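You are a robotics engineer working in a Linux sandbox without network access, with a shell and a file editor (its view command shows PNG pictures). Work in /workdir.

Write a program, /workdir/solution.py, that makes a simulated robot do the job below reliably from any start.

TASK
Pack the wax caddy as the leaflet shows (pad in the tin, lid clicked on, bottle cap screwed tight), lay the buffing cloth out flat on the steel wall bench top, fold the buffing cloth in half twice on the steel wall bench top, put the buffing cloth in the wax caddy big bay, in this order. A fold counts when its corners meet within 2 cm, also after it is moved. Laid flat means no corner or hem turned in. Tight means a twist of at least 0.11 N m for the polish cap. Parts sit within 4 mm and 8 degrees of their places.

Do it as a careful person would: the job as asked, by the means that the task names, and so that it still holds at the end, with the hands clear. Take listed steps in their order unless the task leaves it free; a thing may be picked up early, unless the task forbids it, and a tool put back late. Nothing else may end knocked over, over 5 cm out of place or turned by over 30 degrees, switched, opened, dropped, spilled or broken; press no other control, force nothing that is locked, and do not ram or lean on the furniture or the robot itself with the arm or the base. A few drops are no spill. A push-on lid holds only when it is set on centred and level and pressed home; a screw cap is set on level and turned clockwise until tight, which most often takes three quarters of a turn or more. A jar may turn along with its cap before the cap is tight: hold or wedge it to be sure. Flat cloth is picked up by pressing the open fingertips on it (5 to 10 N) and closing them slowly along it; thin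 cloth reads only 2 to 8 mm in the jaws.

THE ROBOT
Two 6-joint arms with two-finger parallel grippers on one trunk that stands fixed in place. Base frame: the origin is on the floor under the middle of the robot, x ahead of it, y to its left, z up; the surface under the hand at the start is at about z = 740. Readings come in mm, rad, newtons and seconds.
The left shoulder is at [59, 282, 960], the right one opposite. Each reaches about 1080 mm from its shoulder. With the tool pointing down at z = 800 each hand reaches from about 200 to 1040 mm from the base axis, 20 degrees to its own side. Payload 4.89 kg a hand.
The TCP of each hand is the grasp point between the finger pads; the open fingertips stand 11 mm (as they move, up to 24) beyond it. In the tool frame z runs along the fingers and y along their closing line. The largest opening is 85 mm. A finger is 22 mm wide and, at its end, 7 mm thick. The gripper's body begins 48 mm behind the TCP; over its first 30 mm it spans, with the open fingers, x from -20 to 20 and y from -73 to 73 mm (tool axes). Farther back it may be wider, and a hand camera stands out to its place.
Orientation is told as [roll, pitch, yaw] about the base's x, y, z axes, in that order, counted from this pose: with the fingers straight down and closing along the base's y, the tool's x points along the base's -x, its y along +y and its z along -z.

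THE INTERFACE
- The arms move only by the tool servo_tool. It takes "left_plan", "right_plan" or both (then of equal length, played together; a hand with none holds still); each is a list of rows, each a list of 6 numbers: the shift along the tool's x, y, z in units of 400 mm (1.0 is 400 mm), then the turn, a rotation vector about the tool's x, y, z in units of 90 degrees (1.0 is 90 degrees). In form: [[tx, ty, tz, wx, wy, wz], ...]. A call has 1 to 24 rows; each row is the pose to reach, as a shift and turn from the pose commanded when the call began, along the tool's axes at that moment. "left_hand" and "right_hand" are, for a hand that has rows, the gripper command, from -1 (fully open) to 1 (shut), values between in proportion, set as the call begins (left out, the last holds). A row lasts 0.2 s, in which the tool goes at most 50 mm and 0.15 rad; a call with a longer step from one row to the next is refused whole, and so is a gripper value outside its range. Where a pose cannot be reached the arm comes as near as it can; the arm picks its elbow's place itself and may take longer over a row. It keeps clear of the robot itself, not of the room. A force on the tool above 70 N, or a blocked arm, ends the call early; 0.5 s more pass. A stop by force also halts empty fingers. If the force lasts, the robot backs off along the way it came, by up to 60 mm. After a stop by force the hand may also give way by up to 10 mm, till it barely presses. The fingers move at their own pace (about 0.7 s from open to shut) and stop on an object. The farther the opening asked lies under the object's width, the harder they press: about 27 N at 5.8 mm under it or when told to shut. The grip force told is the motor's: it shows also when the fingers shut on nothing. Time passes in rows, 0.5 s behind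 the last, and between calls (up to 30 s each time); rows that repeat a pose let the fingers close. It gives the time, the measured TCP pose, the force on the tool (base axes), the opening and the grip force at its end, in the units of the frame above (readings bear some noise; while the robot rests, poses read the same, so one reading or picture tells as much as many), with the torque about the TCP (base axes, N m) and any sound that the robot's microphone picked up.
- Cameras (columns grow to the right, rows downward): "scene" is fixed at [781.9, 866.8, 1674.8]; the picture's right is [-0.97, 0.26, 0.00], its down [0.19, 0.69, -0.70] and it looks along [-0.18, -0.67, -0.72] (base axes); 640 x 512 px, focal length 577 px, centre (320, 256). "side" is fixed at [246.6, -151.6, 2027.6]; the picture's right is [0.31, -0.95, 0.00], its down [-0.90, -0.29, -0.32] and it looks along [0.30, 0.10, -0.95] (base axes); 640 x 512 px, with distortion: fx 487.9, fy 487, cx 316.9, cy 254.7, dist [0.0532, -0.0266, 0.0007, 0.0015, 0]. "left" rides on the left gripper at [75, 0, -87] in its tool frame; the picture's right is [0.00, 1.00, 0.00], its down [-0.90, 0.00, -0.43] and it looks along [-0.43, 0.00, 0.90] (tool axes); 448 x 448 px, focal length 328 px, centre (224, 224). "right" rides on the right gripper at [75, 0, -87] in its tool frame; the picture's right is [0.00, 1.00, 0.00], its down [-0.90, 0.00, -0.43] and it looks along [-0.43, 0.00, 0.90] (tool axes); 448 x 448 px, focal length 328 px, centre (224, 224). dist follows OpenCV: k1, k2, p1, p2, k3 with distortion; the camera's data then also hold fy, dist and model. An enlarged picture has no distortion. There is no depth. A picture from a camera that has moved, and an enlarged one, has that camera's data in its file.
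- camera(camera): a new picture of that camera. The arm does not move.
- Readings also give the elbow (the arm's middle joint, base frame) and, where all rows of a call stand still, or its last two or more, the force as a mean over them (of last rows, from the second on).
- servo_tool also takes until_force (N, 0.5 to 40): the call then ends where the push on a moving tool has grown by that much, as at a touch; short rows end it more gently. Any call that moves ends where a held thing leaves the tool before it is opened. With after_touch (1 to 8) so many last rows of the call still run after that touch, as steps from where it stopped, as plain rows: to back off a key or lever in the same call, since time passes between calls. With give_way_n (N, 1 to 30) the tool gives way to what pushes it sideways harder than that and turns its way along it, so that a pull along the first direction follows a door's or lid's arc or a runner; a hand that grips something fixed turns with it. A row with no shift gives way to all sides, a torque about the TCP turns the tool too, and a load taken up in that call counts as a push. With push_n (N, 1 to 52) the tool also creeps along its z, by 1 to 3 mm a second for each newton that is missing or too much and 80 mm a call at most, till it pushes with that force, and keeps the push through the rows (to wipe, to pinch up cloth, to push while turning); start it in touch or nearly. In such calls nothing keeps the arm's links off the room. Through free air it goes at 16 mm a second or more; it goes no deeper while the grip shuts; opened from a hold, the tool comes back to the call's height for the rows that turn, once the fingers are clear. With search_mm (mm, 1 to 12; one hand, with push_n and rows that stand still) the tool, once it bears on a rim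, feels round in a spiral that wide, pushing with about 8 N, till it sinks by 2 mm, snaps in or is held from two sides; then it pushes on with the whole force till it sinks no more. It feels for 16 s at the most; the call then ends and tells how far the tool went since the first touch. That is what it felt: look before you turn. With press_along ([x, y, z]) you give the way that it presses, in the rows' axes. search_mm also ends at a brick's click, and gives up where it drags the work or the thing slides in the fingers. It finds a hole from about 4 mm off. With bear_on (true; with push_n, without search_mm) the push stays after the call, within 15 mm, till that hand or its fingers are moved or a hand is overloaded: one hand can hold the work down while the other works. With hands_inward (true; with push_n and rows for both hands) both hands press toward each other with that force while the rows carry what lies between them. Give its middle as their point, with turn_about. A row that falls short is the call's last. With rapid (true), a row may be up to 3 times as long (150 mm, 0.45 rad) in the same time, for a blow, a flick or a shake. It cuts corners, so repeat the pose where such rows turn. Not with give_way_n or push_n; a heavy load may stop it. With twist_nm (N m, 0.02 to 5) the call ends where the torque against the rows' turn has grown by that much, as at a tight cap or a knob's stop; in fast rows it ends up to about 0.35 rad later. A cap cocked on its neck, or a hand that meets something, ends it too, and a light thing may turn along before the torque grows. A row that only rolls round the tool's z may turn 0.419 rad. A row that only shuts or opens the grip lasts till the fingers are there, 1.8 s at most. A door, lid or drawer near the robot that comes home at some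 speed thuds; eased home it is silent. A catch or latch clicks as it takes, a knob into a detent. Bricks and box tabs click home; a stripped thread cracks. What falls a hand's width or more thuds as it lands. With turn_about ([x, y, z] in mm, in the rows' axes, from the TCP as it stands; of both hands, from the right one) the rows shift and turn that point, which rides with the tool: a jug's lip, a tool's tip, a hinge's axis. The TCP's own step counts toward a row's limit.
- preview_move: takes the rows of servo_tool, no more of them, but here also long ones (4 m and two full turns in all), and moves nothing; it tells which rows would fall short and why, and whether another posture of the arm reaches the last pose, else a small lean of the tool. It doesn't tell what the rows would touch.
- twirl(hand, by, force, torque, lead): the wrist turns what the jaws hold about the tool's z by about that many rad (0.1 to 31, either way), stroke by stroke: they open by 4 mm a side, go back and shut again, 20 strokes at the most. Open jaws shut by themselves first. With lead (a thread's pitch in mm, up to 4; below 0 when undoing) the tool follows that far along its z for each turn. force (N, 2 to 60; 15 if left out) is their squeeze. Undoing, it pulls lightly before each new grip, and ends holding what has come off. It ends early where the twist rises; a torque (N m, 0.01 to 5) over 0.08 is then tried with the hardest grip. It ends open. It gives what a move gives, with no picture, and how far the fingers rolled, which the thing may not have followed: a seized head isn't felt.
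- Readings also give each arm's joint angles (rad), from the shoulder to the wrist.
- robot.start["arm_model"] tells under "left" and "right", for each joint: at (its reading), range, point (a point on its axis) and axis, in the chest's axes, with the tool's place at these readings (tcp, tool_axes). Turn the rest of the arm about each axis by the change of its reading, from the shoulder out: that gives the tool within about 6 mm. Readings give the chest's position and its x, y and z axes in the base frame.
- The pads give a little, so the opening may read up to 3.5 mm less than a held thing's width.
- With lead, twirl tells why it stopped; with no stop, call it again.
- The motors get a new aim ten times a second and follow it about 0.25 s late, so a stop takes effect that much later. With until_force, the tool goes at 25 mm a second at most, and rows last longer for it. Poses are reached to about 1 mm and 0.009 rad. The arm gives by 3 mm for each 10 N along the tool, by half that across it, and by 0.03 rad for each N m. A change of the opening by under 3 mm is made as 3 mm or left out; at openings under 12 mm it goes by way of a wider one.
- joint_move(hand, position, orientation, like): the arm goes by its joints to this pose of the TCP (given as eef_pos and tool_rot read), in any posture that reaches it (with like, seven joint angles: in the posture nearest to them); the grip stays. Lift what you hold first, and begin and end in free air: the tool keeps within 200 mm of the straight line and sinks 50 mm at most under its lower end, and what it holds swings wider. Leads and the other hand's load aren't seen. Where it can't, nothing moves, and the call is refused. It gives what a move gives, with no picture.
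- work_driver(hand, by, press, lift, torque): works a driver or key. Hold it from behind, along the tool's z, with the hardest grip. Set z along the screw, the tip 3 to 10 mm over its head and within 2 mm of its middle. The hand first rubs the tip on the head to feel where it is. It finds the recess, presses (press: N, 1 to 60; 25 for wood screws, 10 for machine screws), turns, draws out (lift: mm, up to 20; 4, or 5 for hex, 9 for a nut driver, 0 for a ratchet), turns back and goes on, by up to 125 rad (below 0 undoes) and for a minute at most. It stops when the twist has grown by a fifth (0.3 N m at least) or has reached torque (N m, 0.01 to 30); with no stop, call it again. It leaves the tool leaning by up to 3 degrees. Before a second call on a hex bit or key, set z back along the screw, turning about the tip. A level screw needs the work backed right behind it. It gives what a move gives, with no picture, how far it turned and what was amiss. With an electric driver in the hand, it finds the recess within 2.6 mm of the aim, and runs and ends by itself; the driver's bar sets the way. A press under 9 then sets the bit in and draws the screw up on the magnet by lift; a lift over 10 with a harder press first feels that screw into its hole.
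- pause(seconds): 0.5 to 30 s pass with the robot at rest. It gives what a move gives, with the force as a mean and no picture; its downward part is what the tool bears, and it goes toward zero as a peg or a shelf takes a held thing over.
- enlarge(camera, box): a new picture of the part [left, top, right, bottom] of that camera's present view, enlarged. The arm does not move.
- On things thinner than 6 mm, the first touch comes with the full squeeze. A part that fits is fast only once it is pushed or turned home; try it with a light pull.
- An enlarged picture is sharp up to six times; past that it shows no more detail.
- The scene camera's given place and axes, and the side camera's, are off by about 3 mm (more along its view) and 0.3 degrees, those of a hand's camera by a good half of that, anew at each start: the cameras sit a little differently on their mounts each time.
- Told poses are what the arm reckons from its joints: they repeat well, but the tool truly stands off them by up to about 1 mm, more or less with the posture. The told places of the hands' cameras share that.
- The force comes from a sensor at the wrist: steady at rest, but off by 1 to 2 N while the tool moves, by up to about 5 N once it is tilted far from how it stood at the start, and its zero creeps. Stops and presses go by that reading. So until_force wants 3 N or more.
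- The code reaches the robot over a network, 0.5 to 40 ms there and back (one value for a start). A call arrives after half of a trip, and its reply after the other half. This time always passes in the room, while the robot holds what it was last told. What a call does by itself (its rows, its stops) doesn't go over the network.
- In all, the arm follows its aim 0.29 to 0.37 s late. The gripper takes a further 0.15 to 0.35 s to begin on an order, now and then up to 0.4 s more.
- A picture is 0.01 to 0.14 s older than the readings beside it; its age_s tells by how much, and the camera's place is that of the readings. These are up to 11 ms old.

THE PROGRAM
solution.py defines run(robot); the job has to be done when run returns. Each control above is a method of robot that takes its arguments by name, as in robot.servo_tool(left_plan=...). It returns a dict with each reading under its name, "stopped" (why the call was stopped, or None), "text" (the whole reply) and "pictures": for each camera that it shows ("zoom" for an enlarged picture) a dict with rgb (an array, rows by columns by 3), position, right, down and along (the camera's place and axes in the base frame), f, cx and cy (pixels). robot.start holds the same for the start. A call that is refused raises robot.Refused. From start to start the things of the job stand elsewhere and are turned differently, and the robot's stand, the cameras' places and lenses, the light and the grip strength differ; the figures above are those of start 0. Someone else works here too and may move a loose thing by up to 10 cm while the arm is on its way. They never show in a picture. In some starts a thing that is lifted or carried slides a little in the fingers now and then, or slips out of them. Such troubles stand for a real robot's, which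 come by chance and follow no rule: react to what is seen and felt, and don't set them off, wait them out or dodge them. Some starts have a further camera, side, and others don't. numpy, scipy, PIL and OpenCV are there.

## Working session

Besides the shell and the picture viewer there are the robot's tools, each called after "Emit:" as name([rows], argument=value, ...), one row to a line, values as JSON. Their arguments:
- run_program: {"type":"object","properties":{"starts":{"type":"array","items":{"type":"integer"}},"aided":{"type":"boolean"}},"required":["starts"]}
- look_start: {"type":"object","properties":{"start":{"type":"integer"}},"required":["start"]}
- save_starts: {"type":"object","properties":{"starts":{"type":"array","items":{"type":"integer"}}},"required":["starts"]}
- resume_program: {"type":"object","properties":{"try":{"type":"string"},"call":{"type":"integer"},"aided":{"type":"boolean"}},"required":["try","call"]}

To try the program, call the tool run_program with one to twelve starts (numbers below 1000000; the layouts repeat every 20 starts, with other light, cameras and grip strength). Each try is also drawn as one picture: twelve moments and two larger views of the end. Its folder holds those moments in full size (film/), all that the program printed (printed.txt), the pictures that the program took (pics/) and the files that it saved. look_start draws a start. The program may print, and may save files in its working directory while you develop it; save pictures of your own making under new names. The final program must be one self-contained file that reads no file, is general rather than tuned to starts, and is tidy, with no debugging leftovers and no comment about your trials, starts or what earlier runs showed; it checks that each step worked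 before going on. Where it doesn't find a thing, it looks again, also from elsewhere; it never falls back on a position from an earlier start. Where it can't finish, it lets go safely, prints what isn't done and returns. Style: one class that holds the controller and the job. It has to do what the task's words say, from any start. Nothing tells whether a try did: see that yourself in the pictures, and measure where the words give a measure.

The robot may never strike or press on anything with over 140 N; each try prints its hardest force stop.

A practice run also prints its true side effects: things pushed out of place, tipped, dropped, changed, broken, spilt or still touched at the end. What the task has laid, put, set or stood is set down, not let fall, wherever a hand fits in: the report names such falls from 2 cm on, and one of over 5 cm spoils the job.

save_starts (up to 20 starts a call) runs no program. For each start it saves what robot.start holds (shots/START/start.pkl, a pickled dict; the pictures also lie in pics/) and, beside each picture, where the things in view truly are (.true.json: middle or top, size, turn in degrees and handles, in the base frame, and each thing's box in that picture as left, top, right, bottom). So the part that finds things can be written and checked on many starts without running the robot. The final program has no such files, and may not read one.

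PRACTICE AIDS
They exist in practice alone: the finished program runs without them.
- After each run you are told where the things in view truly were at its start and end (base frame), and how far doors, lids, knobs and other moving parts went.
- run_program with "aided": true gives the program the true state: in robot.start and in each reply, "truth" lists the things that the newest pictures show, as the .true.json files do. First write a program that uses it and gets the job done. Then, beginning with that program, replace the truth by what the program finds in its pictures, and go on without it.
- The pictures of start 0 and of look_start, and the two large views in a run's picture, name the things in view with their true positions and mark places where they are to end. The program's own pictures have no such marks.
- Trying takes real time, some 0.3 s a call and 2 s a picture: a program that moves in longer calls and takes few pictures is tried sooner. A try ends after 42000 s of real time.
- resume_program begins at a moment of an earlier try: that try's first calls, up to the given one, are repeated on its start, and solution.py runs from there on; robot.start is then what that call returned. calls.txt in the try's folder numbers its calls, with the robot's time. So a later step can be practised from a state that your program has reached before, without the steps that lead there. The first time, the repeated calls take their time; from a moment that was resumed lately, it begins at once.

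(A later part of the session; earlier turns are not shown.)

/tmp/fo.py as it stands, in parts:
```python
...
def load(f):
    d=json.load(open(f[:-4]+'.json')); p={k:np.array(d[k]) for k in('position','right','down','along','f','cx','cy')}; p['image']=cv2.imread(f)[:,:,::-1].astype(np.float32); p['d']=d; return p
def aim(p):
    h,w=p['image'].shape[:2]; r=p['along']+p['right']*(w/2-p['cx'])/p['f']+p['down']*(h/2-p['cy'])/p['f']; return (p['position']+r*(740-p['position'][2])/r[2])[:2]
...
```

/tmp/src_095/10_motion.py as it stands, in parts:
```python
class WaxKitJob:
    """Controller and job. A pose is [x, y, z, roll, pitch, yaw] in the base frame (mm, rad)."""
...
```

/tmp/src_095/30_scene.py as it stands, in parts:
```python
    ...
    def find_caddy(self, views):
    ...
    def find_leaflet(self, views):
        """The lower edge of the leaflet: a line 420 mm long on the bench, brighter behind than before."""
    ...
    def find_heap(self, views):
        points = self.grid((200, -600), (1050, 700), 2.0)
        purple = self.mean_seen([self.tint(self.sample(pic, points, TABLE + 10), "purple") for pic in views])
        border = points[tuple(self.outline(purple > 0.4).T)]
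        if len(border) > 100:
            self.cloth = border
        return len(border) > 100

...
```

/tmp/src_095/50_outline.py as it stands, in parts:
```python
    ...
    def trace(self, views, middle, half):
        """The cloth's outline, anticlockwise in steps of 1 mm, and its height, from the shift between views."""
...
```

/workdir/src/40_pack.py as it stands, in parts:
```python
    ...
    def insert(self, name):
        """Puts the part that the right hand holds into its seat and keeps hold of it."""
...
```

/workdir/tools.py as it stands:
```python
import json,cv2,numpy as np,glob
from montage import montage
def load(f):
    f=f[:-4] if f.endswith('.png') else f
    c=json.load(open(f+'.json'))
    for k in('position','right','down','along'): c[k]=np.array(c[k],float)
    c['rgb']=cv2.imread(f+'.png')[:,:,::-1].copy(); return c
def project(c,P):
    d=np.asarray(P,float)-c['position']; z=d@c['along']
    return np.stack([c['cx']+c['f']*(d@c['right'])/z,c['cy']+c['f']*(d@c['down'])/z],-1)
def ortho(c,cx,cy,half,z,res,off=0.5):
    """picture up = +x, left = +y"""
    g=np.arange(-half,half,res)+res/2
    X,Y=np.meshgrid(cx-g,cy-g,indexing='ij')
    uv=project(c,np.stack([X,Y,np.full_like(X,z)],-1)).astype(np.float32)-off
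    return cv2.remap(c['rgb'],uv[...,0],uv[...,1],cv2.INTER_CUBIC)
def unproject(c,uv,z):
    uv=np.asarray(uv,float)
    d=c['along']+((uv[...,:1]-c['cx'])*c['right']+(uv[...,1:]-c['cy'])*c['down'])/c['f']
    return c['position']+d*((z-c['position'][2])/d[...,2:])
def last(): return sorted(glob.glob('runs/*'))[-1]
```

View /workdir/m2.png

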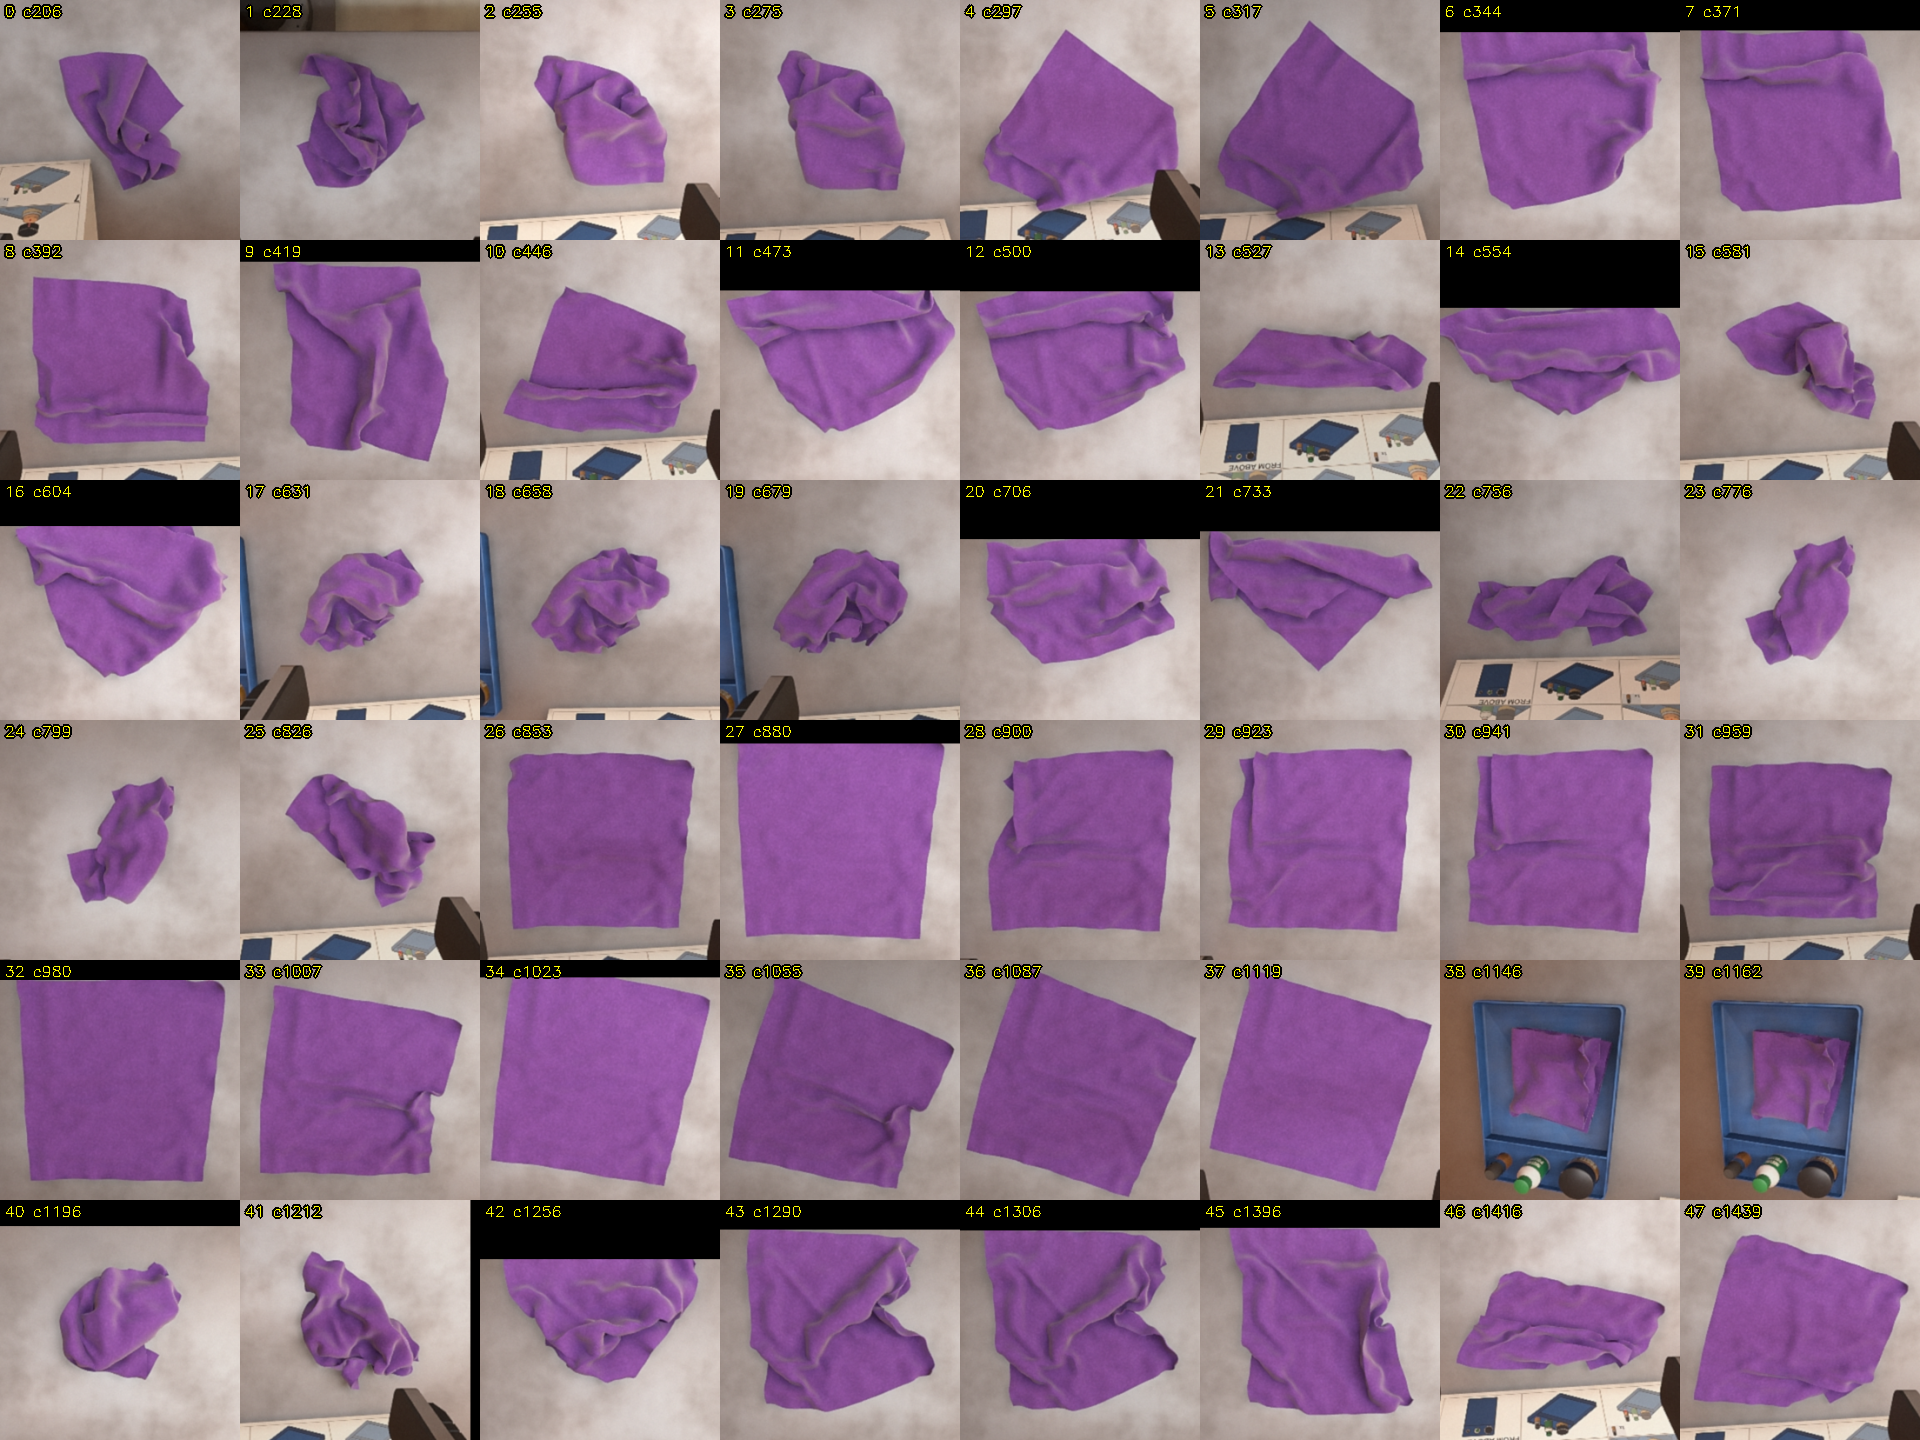

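View /workdir/m1.png

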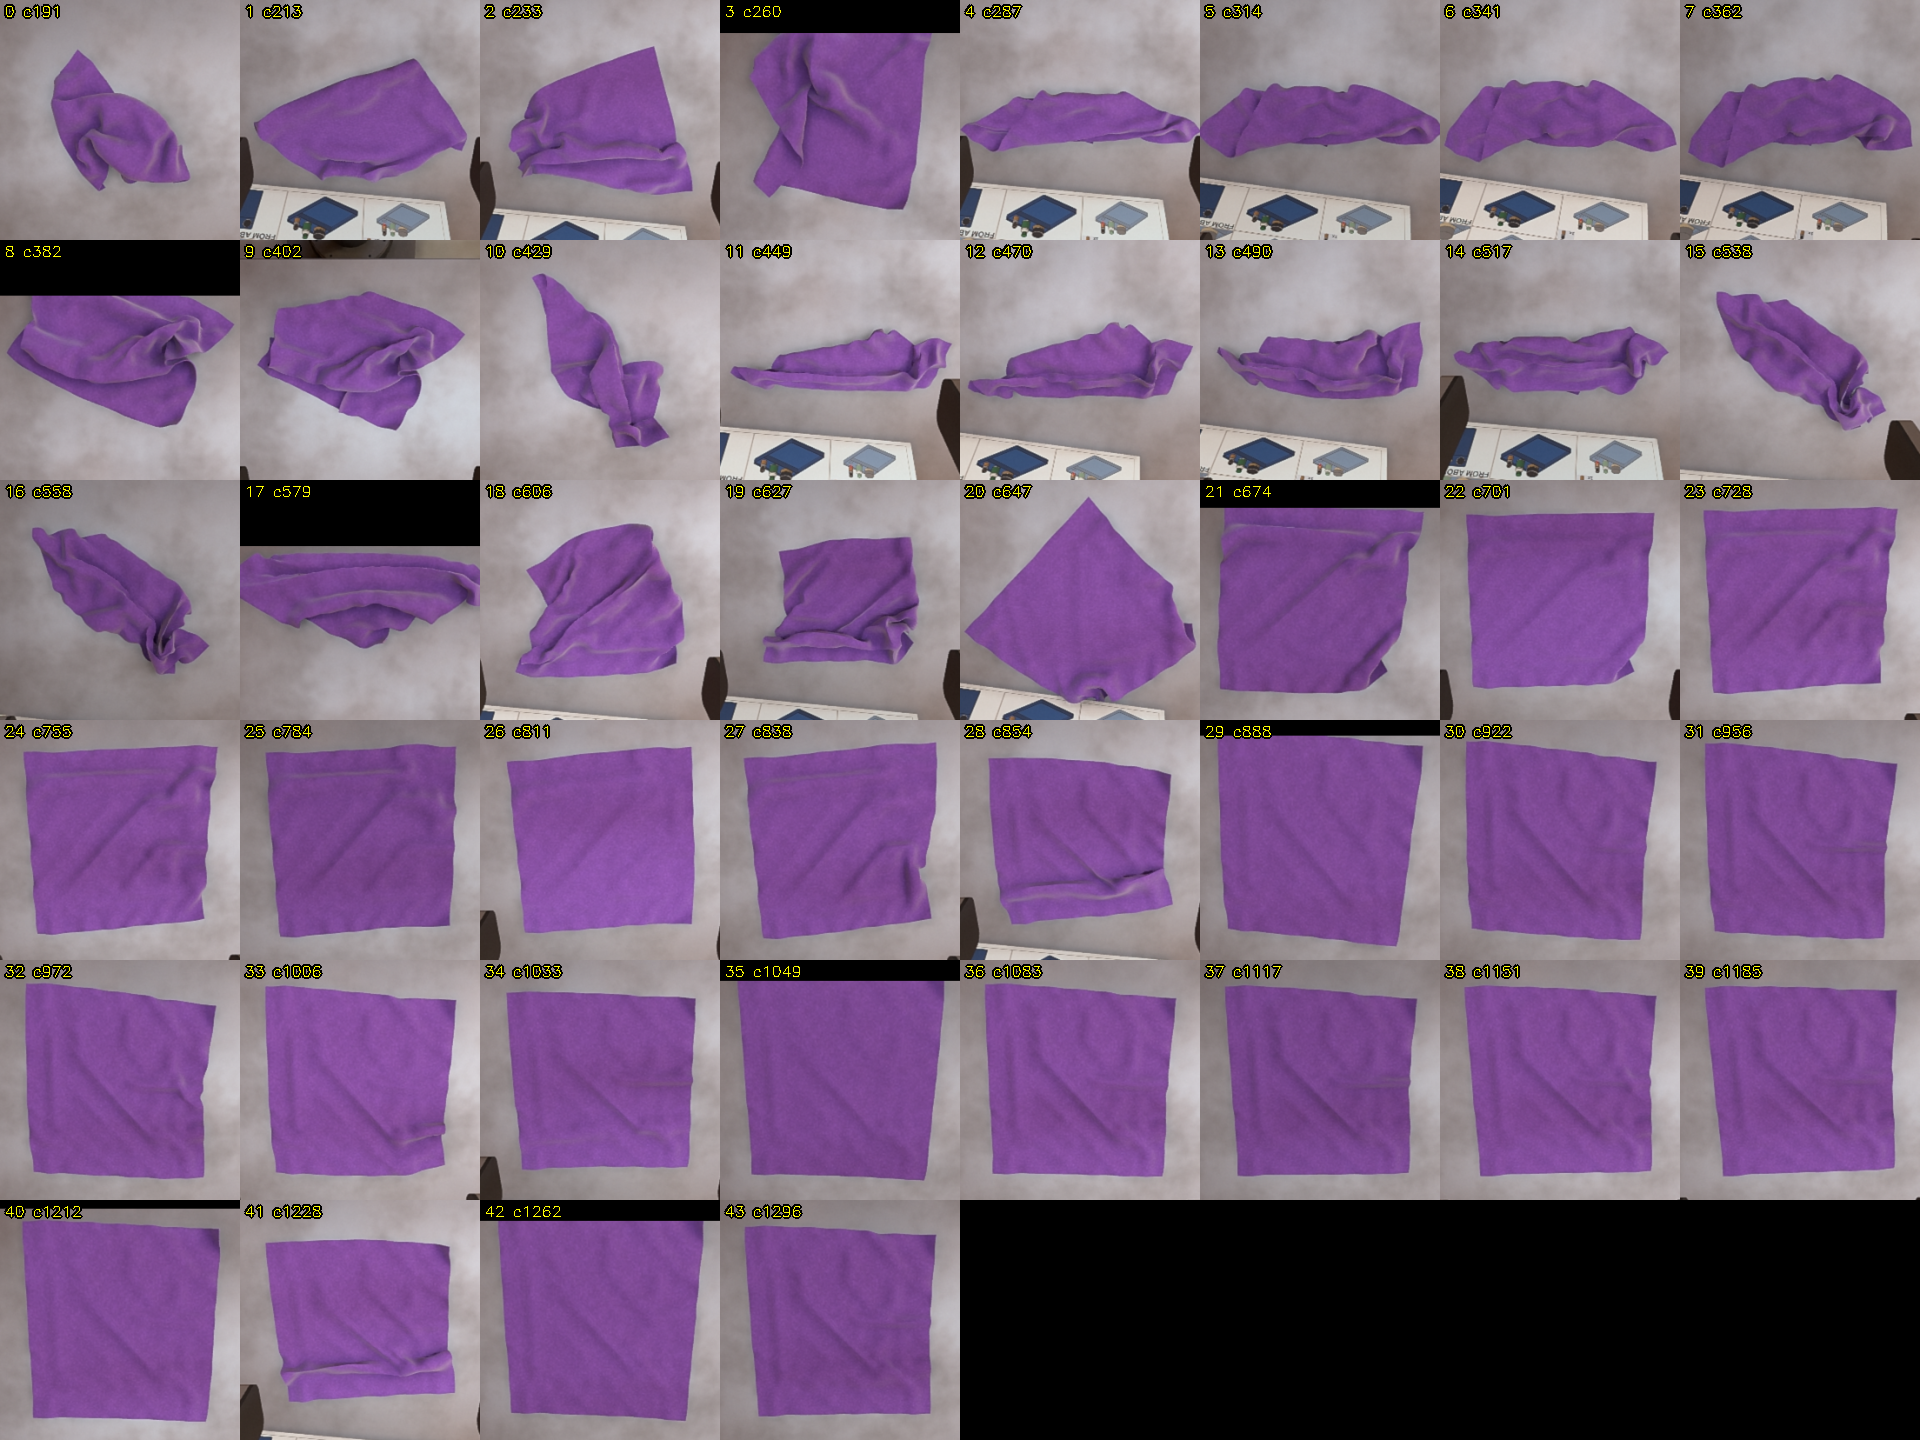

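```bash
cd /workdir; ls exps
```

```text
base.py
base2.py
body_base.py
body_base2.py
body_f.py
body_f1.py
body_flap.py
body_heel.py
body_hook.py
body_trace.py
body_z2.py
cloth.py
f.py
f1.py
flap.py
fold2_carry.py
fold2_regrip.py
full.py
head.py
head2.py
heel.py
hook.py
near.py
pack_aided.py
pv.py
redo.py
rel.py
rel0.py
spoil.py
square.py
stow0.py
tamp.py
tip0.py
tip1.py
trace.py
v2.py
z2.py
zlay.py
```

```bash
cd /workdir && cat > /tmp/seq.py <<'E'
import glob,re
def seq(f):
    out=[]
    for l in open(f):
        m=re.search(r'lies (\d+)%',l)
        if m: out.append(int(m[1])); continue
        m=re.search(r'holds (\d+)',l)
        if m: out.append('L'+m[1]); continue
        if 'shaken' in l: out.append('H')
        elif 'did not come' in l: out.append('REDO')
        elif 'job is done' in l: out.append('OK')
        elif 'Stopped' in l: out.append('STOP')
    return out
S={f.split('/')[1]:seq(f) for r in ('058','059','070','071','092','095') for f in sorted(glob.glob(f'runs/{r}_start*/printed.txt'))}
if __name__=='__main__':
    for k,v in S.items(): print(k[:3],k[9:],sum(isinstance(x,int) for x in v),' '.join(map(str,v))[:330])
E
python3 /tmp/seq.py
```

```text
058 152 20 30 32 H 25 26 H 24 H 22 21 H 29 H 26 H 26 L165 34 H 27 28 L270 33 34 L166 60 H 33 31 L244 52 L272 65 L204 STOP
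058 153 5 29 H 31 L348 60 L206 88 99 OK
058 154 5 31 H 36 L351 65 L205 88 100 OK
058 155 5 34 H 33 L294 76 L206 93 98 OK
058 156 8 31 H 40 L361 61 L205 89 95 98 95 101 OK
058 157 0 STOP
058 158 11 30 H 26 H 26 25 L276 44 L205 70 L205 68 70 L197 93 96 98 OK
058 159 5 31 H 32 L291 63 L225 77 98 OK
058 160 7 31 H 39 L357 66 64 L328 75 L204 96 100 OK
058 161 5 31 H 34 L348 66 L205 94 98 OK
058 162 5 30 H 33 L349 72 L204 84 98 OK
058 163 6 31 H 35 L338 58 L148 69 L205 95 99 OK
059 164 7 32 H 31 L342 60 L206 96 97 98 98 OK
059 165 9 31 H 34 L353 65 L361 55 L359 67 65 L260 77 L205 86 99 OK
059 166 7 30 H 33 L291 72 L204 90 96 95 99 OK
059 167 6 33 H 37 36 L354 57 L204 86 97 OK
059 168 7 30 H 30 L315 44 43 L319 62 L205 94 99 OK
059 169 9 30 H 35 L323 54 L354 63 L203 77 96 96 L205 95 98 OK
059 170 5 31 H 36 L351 65 L204 79 100 OK
059 171 7 29 H 33 L326 58 L192 76 90 92 97 OK
059 172 7 30 35 H 27 H 30 L268 71 L205 84 98 OK
059 173 5 29 H 34 L352 64 L206 88 98 OK
059 174 6 31 H 32 L356 52 L205 90 96 99 OK
059 175 5 34 H 32 L335 61 L204 98 100 OK
070 176 5 30 H 29 L309 42 L205 81 97 OK
070 177 10 30 H 33 L359 58 L136 44 L209 72 L219 85 97 97 96 100 OK
070 178 11 30 H 25 H 29 H 26 L298 37 37 L207 60 L292 62 L205 86 95 97 OK
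070 179 5 31 H 31 L278 80 L205 89 97 OK
070 180 6 30 H 31 L252 69 L205 86 91 97 OK
070 181 6 30 H 35 L306 76 L204 90 96 98 OK
070 182 5 30 H 33 L308 70 L205 87 99 OK
070 183 8 31 H 32 L296 58 L206 89 92 94 98 100 OK
070 184 7 32 H 32 L305 73 L205 91 95 96 98 OK
070 185 4 31 H 41 L205 84 101 OK
070 186 5 30 H 31 L305 63 L205 94 99 OK
070 187 40 29 H 36 34 L349 44 L215 78 95 95 88 94 94 92 97 REDO 35 L293 60 L227 43 L186 67 L215 72 L177 63 L141 56 L158 64 L145 52 L159 54 L147 53 L161 50 H 34 L306 48 50 L197 66 L204 70 L205 72 92 91 92 92 92 L205 90 96 97 REDO 25 25 H STOP
071 188 5 30 H 43 L346 68 L205 84 98 OK
071 189 5 29 H 33 L356 41 L204 91 97 OK
071 190 4 30 H 35 L351 61 L205 97 OK
071 191 7 29 H 31 L314 80 L205 79 95 92 97 OK
071 192 17 30 34 H 23 H 25 26 L224 32 L215 37 L228 90 94 89 95 89 96 L205 83 93 93 97 OK
071 193 5 30 H 33 L346 72 L205 89 100 OK
071 194 6 31 H 38 L343 69 L205 92 97 100 OK
071 195 8 34 H 31 L290 88 88 95 96 L205 85 100 OK
071 196 6 31 H 33 L360 57 62 L204 88 99 OK
071 197 10 31 H 34 L347 64 L174 61 L208 76 89 97 97 93 99 OK
071 198 12 31 H 26 H 30 H 31 L323 41 L192 78 94 94 90 95 92 97 OK
071 199 6 30 H 29 28 L294 69 L205 79 97 OK
092 200 0 STOP
092 201 7 31 H 33 L276 65 L205 95 97 96 97 OK
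092 202 18 29 H 33 L220 37 37 L227 52 50 H 26 H 22 L146 30 30 L180 60 L208 78 85 79 L190 77 92 89 97 OK
092 203 4 31 H 37 L347 68 L205 97 OK
092 204 5 32 H 28 L324 69 L205 91 98 OK
092 205 8 31 H 36 L358 57 L205 85 89 90 96 98 OK
092 206 5 30 H 32 L312 70 L205 93 99 OK
092 207 5 32 H 32 L350 46 L205 84 100 OK
092 208 13 31 H 35 L290 59 L205 93 93 95 91 94 96 L205 90 97 98 100 OK
092 209 6 30 H 29 L306 75 L204 81 88 97 OK
092 210 5 30 H 33 L346 68 L205 94 97 OK
092 211 0 STOP
095 212 15 30 H 35 H 36 L360 63 60 L244 54 L247 58 L222 60 H 28 26 L312 42 L194 67 L217 71 L175 92 99 OK
095 213 5 29 H 36 L273 71 L205 91 97 OK
095 214 6 31 H 39 37 L297 45 L204 95 99 OK
095 215 50 33 H 31 31 L292 56 L240 60 L145 70 L351 32 35 36 36 L202 50 49 H 31 30 L245 29 29 30 29 L190 33 H 36 35 L330 39 L161 62 L162 54 L161 52 L315 78 L205 70 L205 85 92 90 90 91 96 90 L204 84 96 93 93 92 92 L206 94 97 93 92 93 93 96 L204 85 96 93 STOP
095 216 5 31 H 41 L269 71 L205 93 99 OK
095 217 8 30 H 34 34 L326 80 L205 81 89 96 99 OK
095 218 21 30 H 21 H 27 H 29 L151 33 34 H 30 L265 65 L189 73 89 94 92 98 REDO 29 L207 40 L257 44 45 H 34 L292 44 L208 94 98 OK
095 219 57 31 H 31 L325 84 86 94 L205 85 98 REDO 26 H 23 H 20 H 31 L309 42 L188 27 H 26 H 21 H 29 H 29 H 25 H 26 H 23 H 24 L164 61 L174 62 L174 61 L174 64 L176 59 L161 62 L147 54 L144 39 38 H 35 38 L305 37 38 37 39 38 H 26 H 25 L192 57 60 L189 85 91 87 93 90 93 96 L205 90 95 97 92 96 91 96 89 L205 95 STOP
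095 220 5 30 H 35 L353 70 L204 89 98 OK
095 221 12 31 H 33 L249 48 L219 68 L205 88 99 REDO 25 H 23 H 31 L327 66 L205 97 99 OK
095 222 5 29 H 30 L329 35 L206 84 99 OK
095 223 96 31 H 37 L357 31 30 H 37 35 L253 43 L267 73 71 L197 71 L159 78 L174 80 L129 69 L203 63 L255 53 L222 58 H 32 L255 33 L248 43 H 29 L307 35 L193 59 H 24 26 H 29 L162 44 L270 40 L226 29 29 H 23 23 23 H 31 L205 93 95 83 86 85 L204 82 96 88 96 88 88 93 97 REDO 24 24 H 25 H 30 L175 43 L161 68 L160 70 L130 71 L226 49 L196 82 93 95 91 95 
```

```bash
cd /workdir && cat /tmp/fo.py; cat off.py; cat exps/spoil.py; cat exps/redo.py; cat runs/095_start215/pics/$(ls runs/095_start215/pics | grep zoom.json | sort -n | sed -n 40p) | head -c 700
```

```text
import sys,glob,json,re,cv2,numpy as np
sys.path.insert(0,'/workdir')
from solution import *
np.set_printoptions(precision=1,suppress=True,linewidth=220)
s=WaxKitJob.__new__(WaxKitJob)
def load(f):
    d=json.load(open(f[:-4]+'.json')); p={k:np.array(d[k]) for k in('position','right','down','along','f','cx','cy')}; p['image']=cv2.imread(f)[:,:,::-1].astype(np.float32); p['d']=d; return p
def aim(p):
    h,w=p['image'].shape[:2]; r=p['along']+p['right']*(w/2-p['cx'])/p['f']+p['down']*(h/2-p['cy'])/p['f']; return (p['position']+r*(740-p['position'][2])/r[2])[:2]
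def tips(p):
    # tool frame from the camera's axes
    A=np.stack([p['right'],p['down'],p['along']],1); T=np.array([[0,1,0],[-.902,0,-.431],[-.431,0,.902]]).T; R=A@T.T
    return p['position']-R@LENS+24.0*R[:,2]
if __name__=='__main__':
  for st in (153,154,155,156,159,160,161,162,163,158):
    Z=sorted(glob.glob(f'runs/058_start{st}/pics/*zoom.png'))[-10:]; out=[]
    p=load(Z[0]); m=aim(p); far0,near0,hinge=(s.outermost(p,m+np.sign(w)*(148,74),w) for w in DIAGONALS[[0,1,3]])
    print(st,'strip far',far0,'near',near0,'hinge',hinge)
    for f in Z[1:5]:
        p=load(f); a=aim(p); print('    seen',s.outermost(p,a,DIAGONALS[0]),'tips',tips(p),'cam',p['position'])
"""offline harness"""
import glob,json,sys,numpy as np,cv2,types,time
from tools import load,montage
ns={}; exec(''.join(open(f).read() for f in sorted(glob.glob('/workdir/src/[0-8]*.py'))),ns); globals().update({k:v for k,v in ns.items() if k[0]!='_'})
TRUE={'tin':'paste wax tin','pad':'applicator pad','lid':'wax tin lid','bottle':'polish bottle','cap':'polish cap','brush':'detail brush'}
def job():
    s=WaxKitJob(types.SimpleNamespace(start={})); s.log=s.say=lambda *a,**k:None; return s
np.set_printoptions(precision=2,suppress=True,linewidth=200)

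_load=load
def load(f):
    v=_load(f); im=v['rgb'].astype(np.float32)
    if v['f']<328.5 and v['cx']==224: im[262:,:125]=im[262:,325:]=im[425:]=np.nan
    v['image']=im; return v
def spoil(s,k):
    h=np.zeros(len(s.cloth)); cost,spots,side=s.best_hem(s.corners(h),h,30,[]); w=s.take_hem(spots,20)
    if w is None: return
    low=HANDS[k%2]; s.log('SPOIL',side,low,'knot' if k%3==0 else '')
    def go(steps,**o): s.follow({hd:[s.leaning(s.work+(side*x,SIDE[hd]*(w/2-3*(t>0))),TABLE+z+(t if hd!=low else 0),0) for x,z,t in steps] for hd in HANDS},**o)
    go([(70,315,45)],step=30,hold=2); go([(95,262,45),(120,222,45),(40,195,45),(-80,110,30),(-162,70,0),(-200,26,0)],step=25)
    s.abreast([(s.work+(side*-192,0),TABLE+1,0,(0,0))],w-16,step=10); s.stand(dict.fromkeys(HANDS,40),rows=3,push_n=5)
    s.follow({hd:[s.pose(hd)+[0,SIDE[hd]*28,0,0,0,0]] for hd in HANDS},step=6,push_n=5); s.lift_off(HANDS)
    s.spot_cloth('left',s.work,310)
    if k%3==0:
        way=np.array([side,SIDE[low]]); xy=s.cloth[(s.cloth@way).argmax()]-way*(13,30); s.park(OTHER[low])
        if s.pinch({low:(xy,0.0)},[15]): s.move(low,s.pose(low)-[0,0,12,0,0,0]); s.unpinch([low])
    s.haul(side)
def run(robot):
    import traceback,os,re
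    k=int((re.findall(r'start(\d+)',os.getcwd()) or [0])[-1]); s=Dev(robot); s.SWING=k not in(106,108,113,114); s.PEEK=True; s.LIMIT=4100; s.log('VAR',s.SWING)
    try:
        s.sweep(); s.work=np.array([min(760, s.leaflet[:, 0].min() - 45) - 195, max(s.caddy["bay"][1] + 380, 10)])
        s.flatten(); s.log('FLAT 1')
        if time.time()-s.T0<3000:
            spoil(s,k); s.lays=0; s.SWING=True; s.cloth=s.cloth+0; s.flatten(); s.log('FLAT 2')
        s.log('DONE')
    except Exception as e: s.log('FAILED',repr(e),traceback.format_exc()[-600:])
FARX={164:606.4,165:636.5,166:618.6,167:640.3,168:564.2,169:603,170:596.8,171:624.5,172:635.4,173:640.4,174:536.9,175:641.9}
def run(robot):
    import traceback,os,re
    k=int((re.findall(r'start(\d+)',os.getcwd()) or [0])[-1]); s=Dev(robot); s.LIMIT=2500
    try:
        s.leaflet=np.array([[2000.,-200],[2000,200]])
        mid=s.fold_over(np.array([FARX[k]+40,0.]))
        m,size=s.gauge('right',mid,140); s.log('size',size,'stagger',s.stagger())
        keep=s.cloth.copy(); s.survey([]); s.cloth=keep
        s.work = np.array([min(760, s.leaflet[:, 0].min() - 45) - 195, max(s.caddy["bay"][1] + 380, 10)])
        h=s.unfold(); s.log('UNFOLD',h); s.flatten(hung=h); s.log('FLAT',s.rounds)
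        m=s.fold_twice(); s.log('folded',m)
        if m is not None: s.stow_cloth(m); s.log('DONE')
    except Exception as e: s.log('FAILED',repr(e),traceback.format_exc()[-600:])
{"position": [422.8, 63.2, 1150.8], "right": [0.0009, 1.0, -0.0007], "down": [0.801, -0.0004, 0.5987], "along": [0.5987, -0.0011, -0.801], "f": 394.9, "cx": 224.0, "cy": 269.8, "age_s": 0.087}
```

```bash
cd /workdir && cat > /tmp/ds.py <<'E'
import sys,pickle,os
sys.path.insert(0,'/tmp'); sys.path.insert(0,'/workdir')
from fo import *
import types
from multiprocessing import Pool
def num(f): return int(f.split('/')[-1].split('_')[0])
def do(run):
    s=WaxKitJob(types.SimpleNamespace(start={}))
    P=sorted([f for f in glob.glob(f'runs/{run}/pics/*.png') if f.endswith(('left.png','right.png')) and num(f)>0],key=num)[:12]
    if len(P)<12: return run,None
    V=[]
    for f in P:
        p=load(f); im=p['image']; im[262:,:125]=im[262:,325:]=im[425:]=np.nan; V.append(p)
    if not (s.find_caddy(V) and s.find_leaflet(V)): return run,None
    Z=sorted(map(num,glob.glob(f'runs/{run}/pics/*_zoom.png'))); S=set(Z); R=[]
    for n in Z:
        if all(n+2*k in S for k in range(4)) and n+8 not in S and n-2 in S or all(n+2*k in S for k in range(4)) and n+8 not in S:
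            first=max(z for z in Z if z<n); ids=[first]+[n+2*k for k in range(4)]
            V=[load(f'runs/{run}/pics/{i:03d}_zoom.png') for i in ids]
            a=np.array([aim(p) for p in V[1:]])
            if np.ptp([p['position'][2] for p in V[1:]])>30 or abs(V[1]['position'][2]-1150)>25: continue
            if not s.find_heap(V[:1]): continue
            mid=(s.cloth.min(0)+s.cloth.max(0))/2
            try: c,h=s.trace(V,mid,270)
            except Exception: continue
            R.append(dict(ids=ids,cloth=c,h=h))
    return run,dict(caddy=s.caddy,leaflet=s.leaflet,R=R)
if __name__=='__main__':
    D=pickle.load(open('/tmp/ds.pkl','rb')) if os.path.exists('/tmp/ds.pkl') else {}
    runs=[d.split('/')[1] for r in sys.argv[1:] for d in sorted(glob.glob(f'runs/{r}_start*'))]
    with Pool(2) as p:
        for k,v in p.imap(do,runs):
            print(k,v and len(v['R']),end='; ',flush=True)
            if v: D[k]=v
    pickle.dump(D,open('/tmp/ds.pkl','wb'))
E
time python3 /tmp/ds.py 095 092 071 070 059 058 2>&1 | tail -5
```

```text
095_start212 11; 095_start213 4; 095_start214 5; 095_start215 46; 095_start216 4; 095_start217 6; 095_start218 14; 095_start219 54; 095_start220 5; 095_start221 11; 095_start222 4; 095_start223 90; 092_start200 0; 092_start201 6; 092_start202 16; 092_start203 4; 092_start204 5; 092_start205 8; 092_start206 4; 092_start207 4; 092_start208 12; 092_start209 5; 092_start210 4; 092_start211 0; 071_start188 5; 071_start189 3; 071_start190 4; 071_start191 7; 071_start192 16; 071_start193 3; 071_start194 5; 071_start195 6; 071_start196 6; 071_start197 8; 071_start198 8; 071_start199 5; 070_start176 4; 070_start177 9; 070_start178 10; 070_start179 4; 070_start180 6; 070_start181 5; 070_start182 5; 070_start183 7; 070_start184 3; 070_start185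 3; 070_start186 4; 070_start187 37; 059_start164 6; 059_start165 7; 059_start166 7; 059_start167 5; 059_start168 6; 059_start169 8; 059_start170 4; 059_start171 6; 059_start172 6; 059_start173 4; 059_start174 4; 059_start175 5; 058_start152 None; 058_start153 None; 058_start154 None; 058_start155 None; 058_start156 None; 058_start157 None; 058_start158 None; 058_start159 None; 058_start160 None; 058_start161 None; 058_start162 None; 058_start163 None; 
real	0m57.085s
user	1m34.385s
sys	0m9.902s
```

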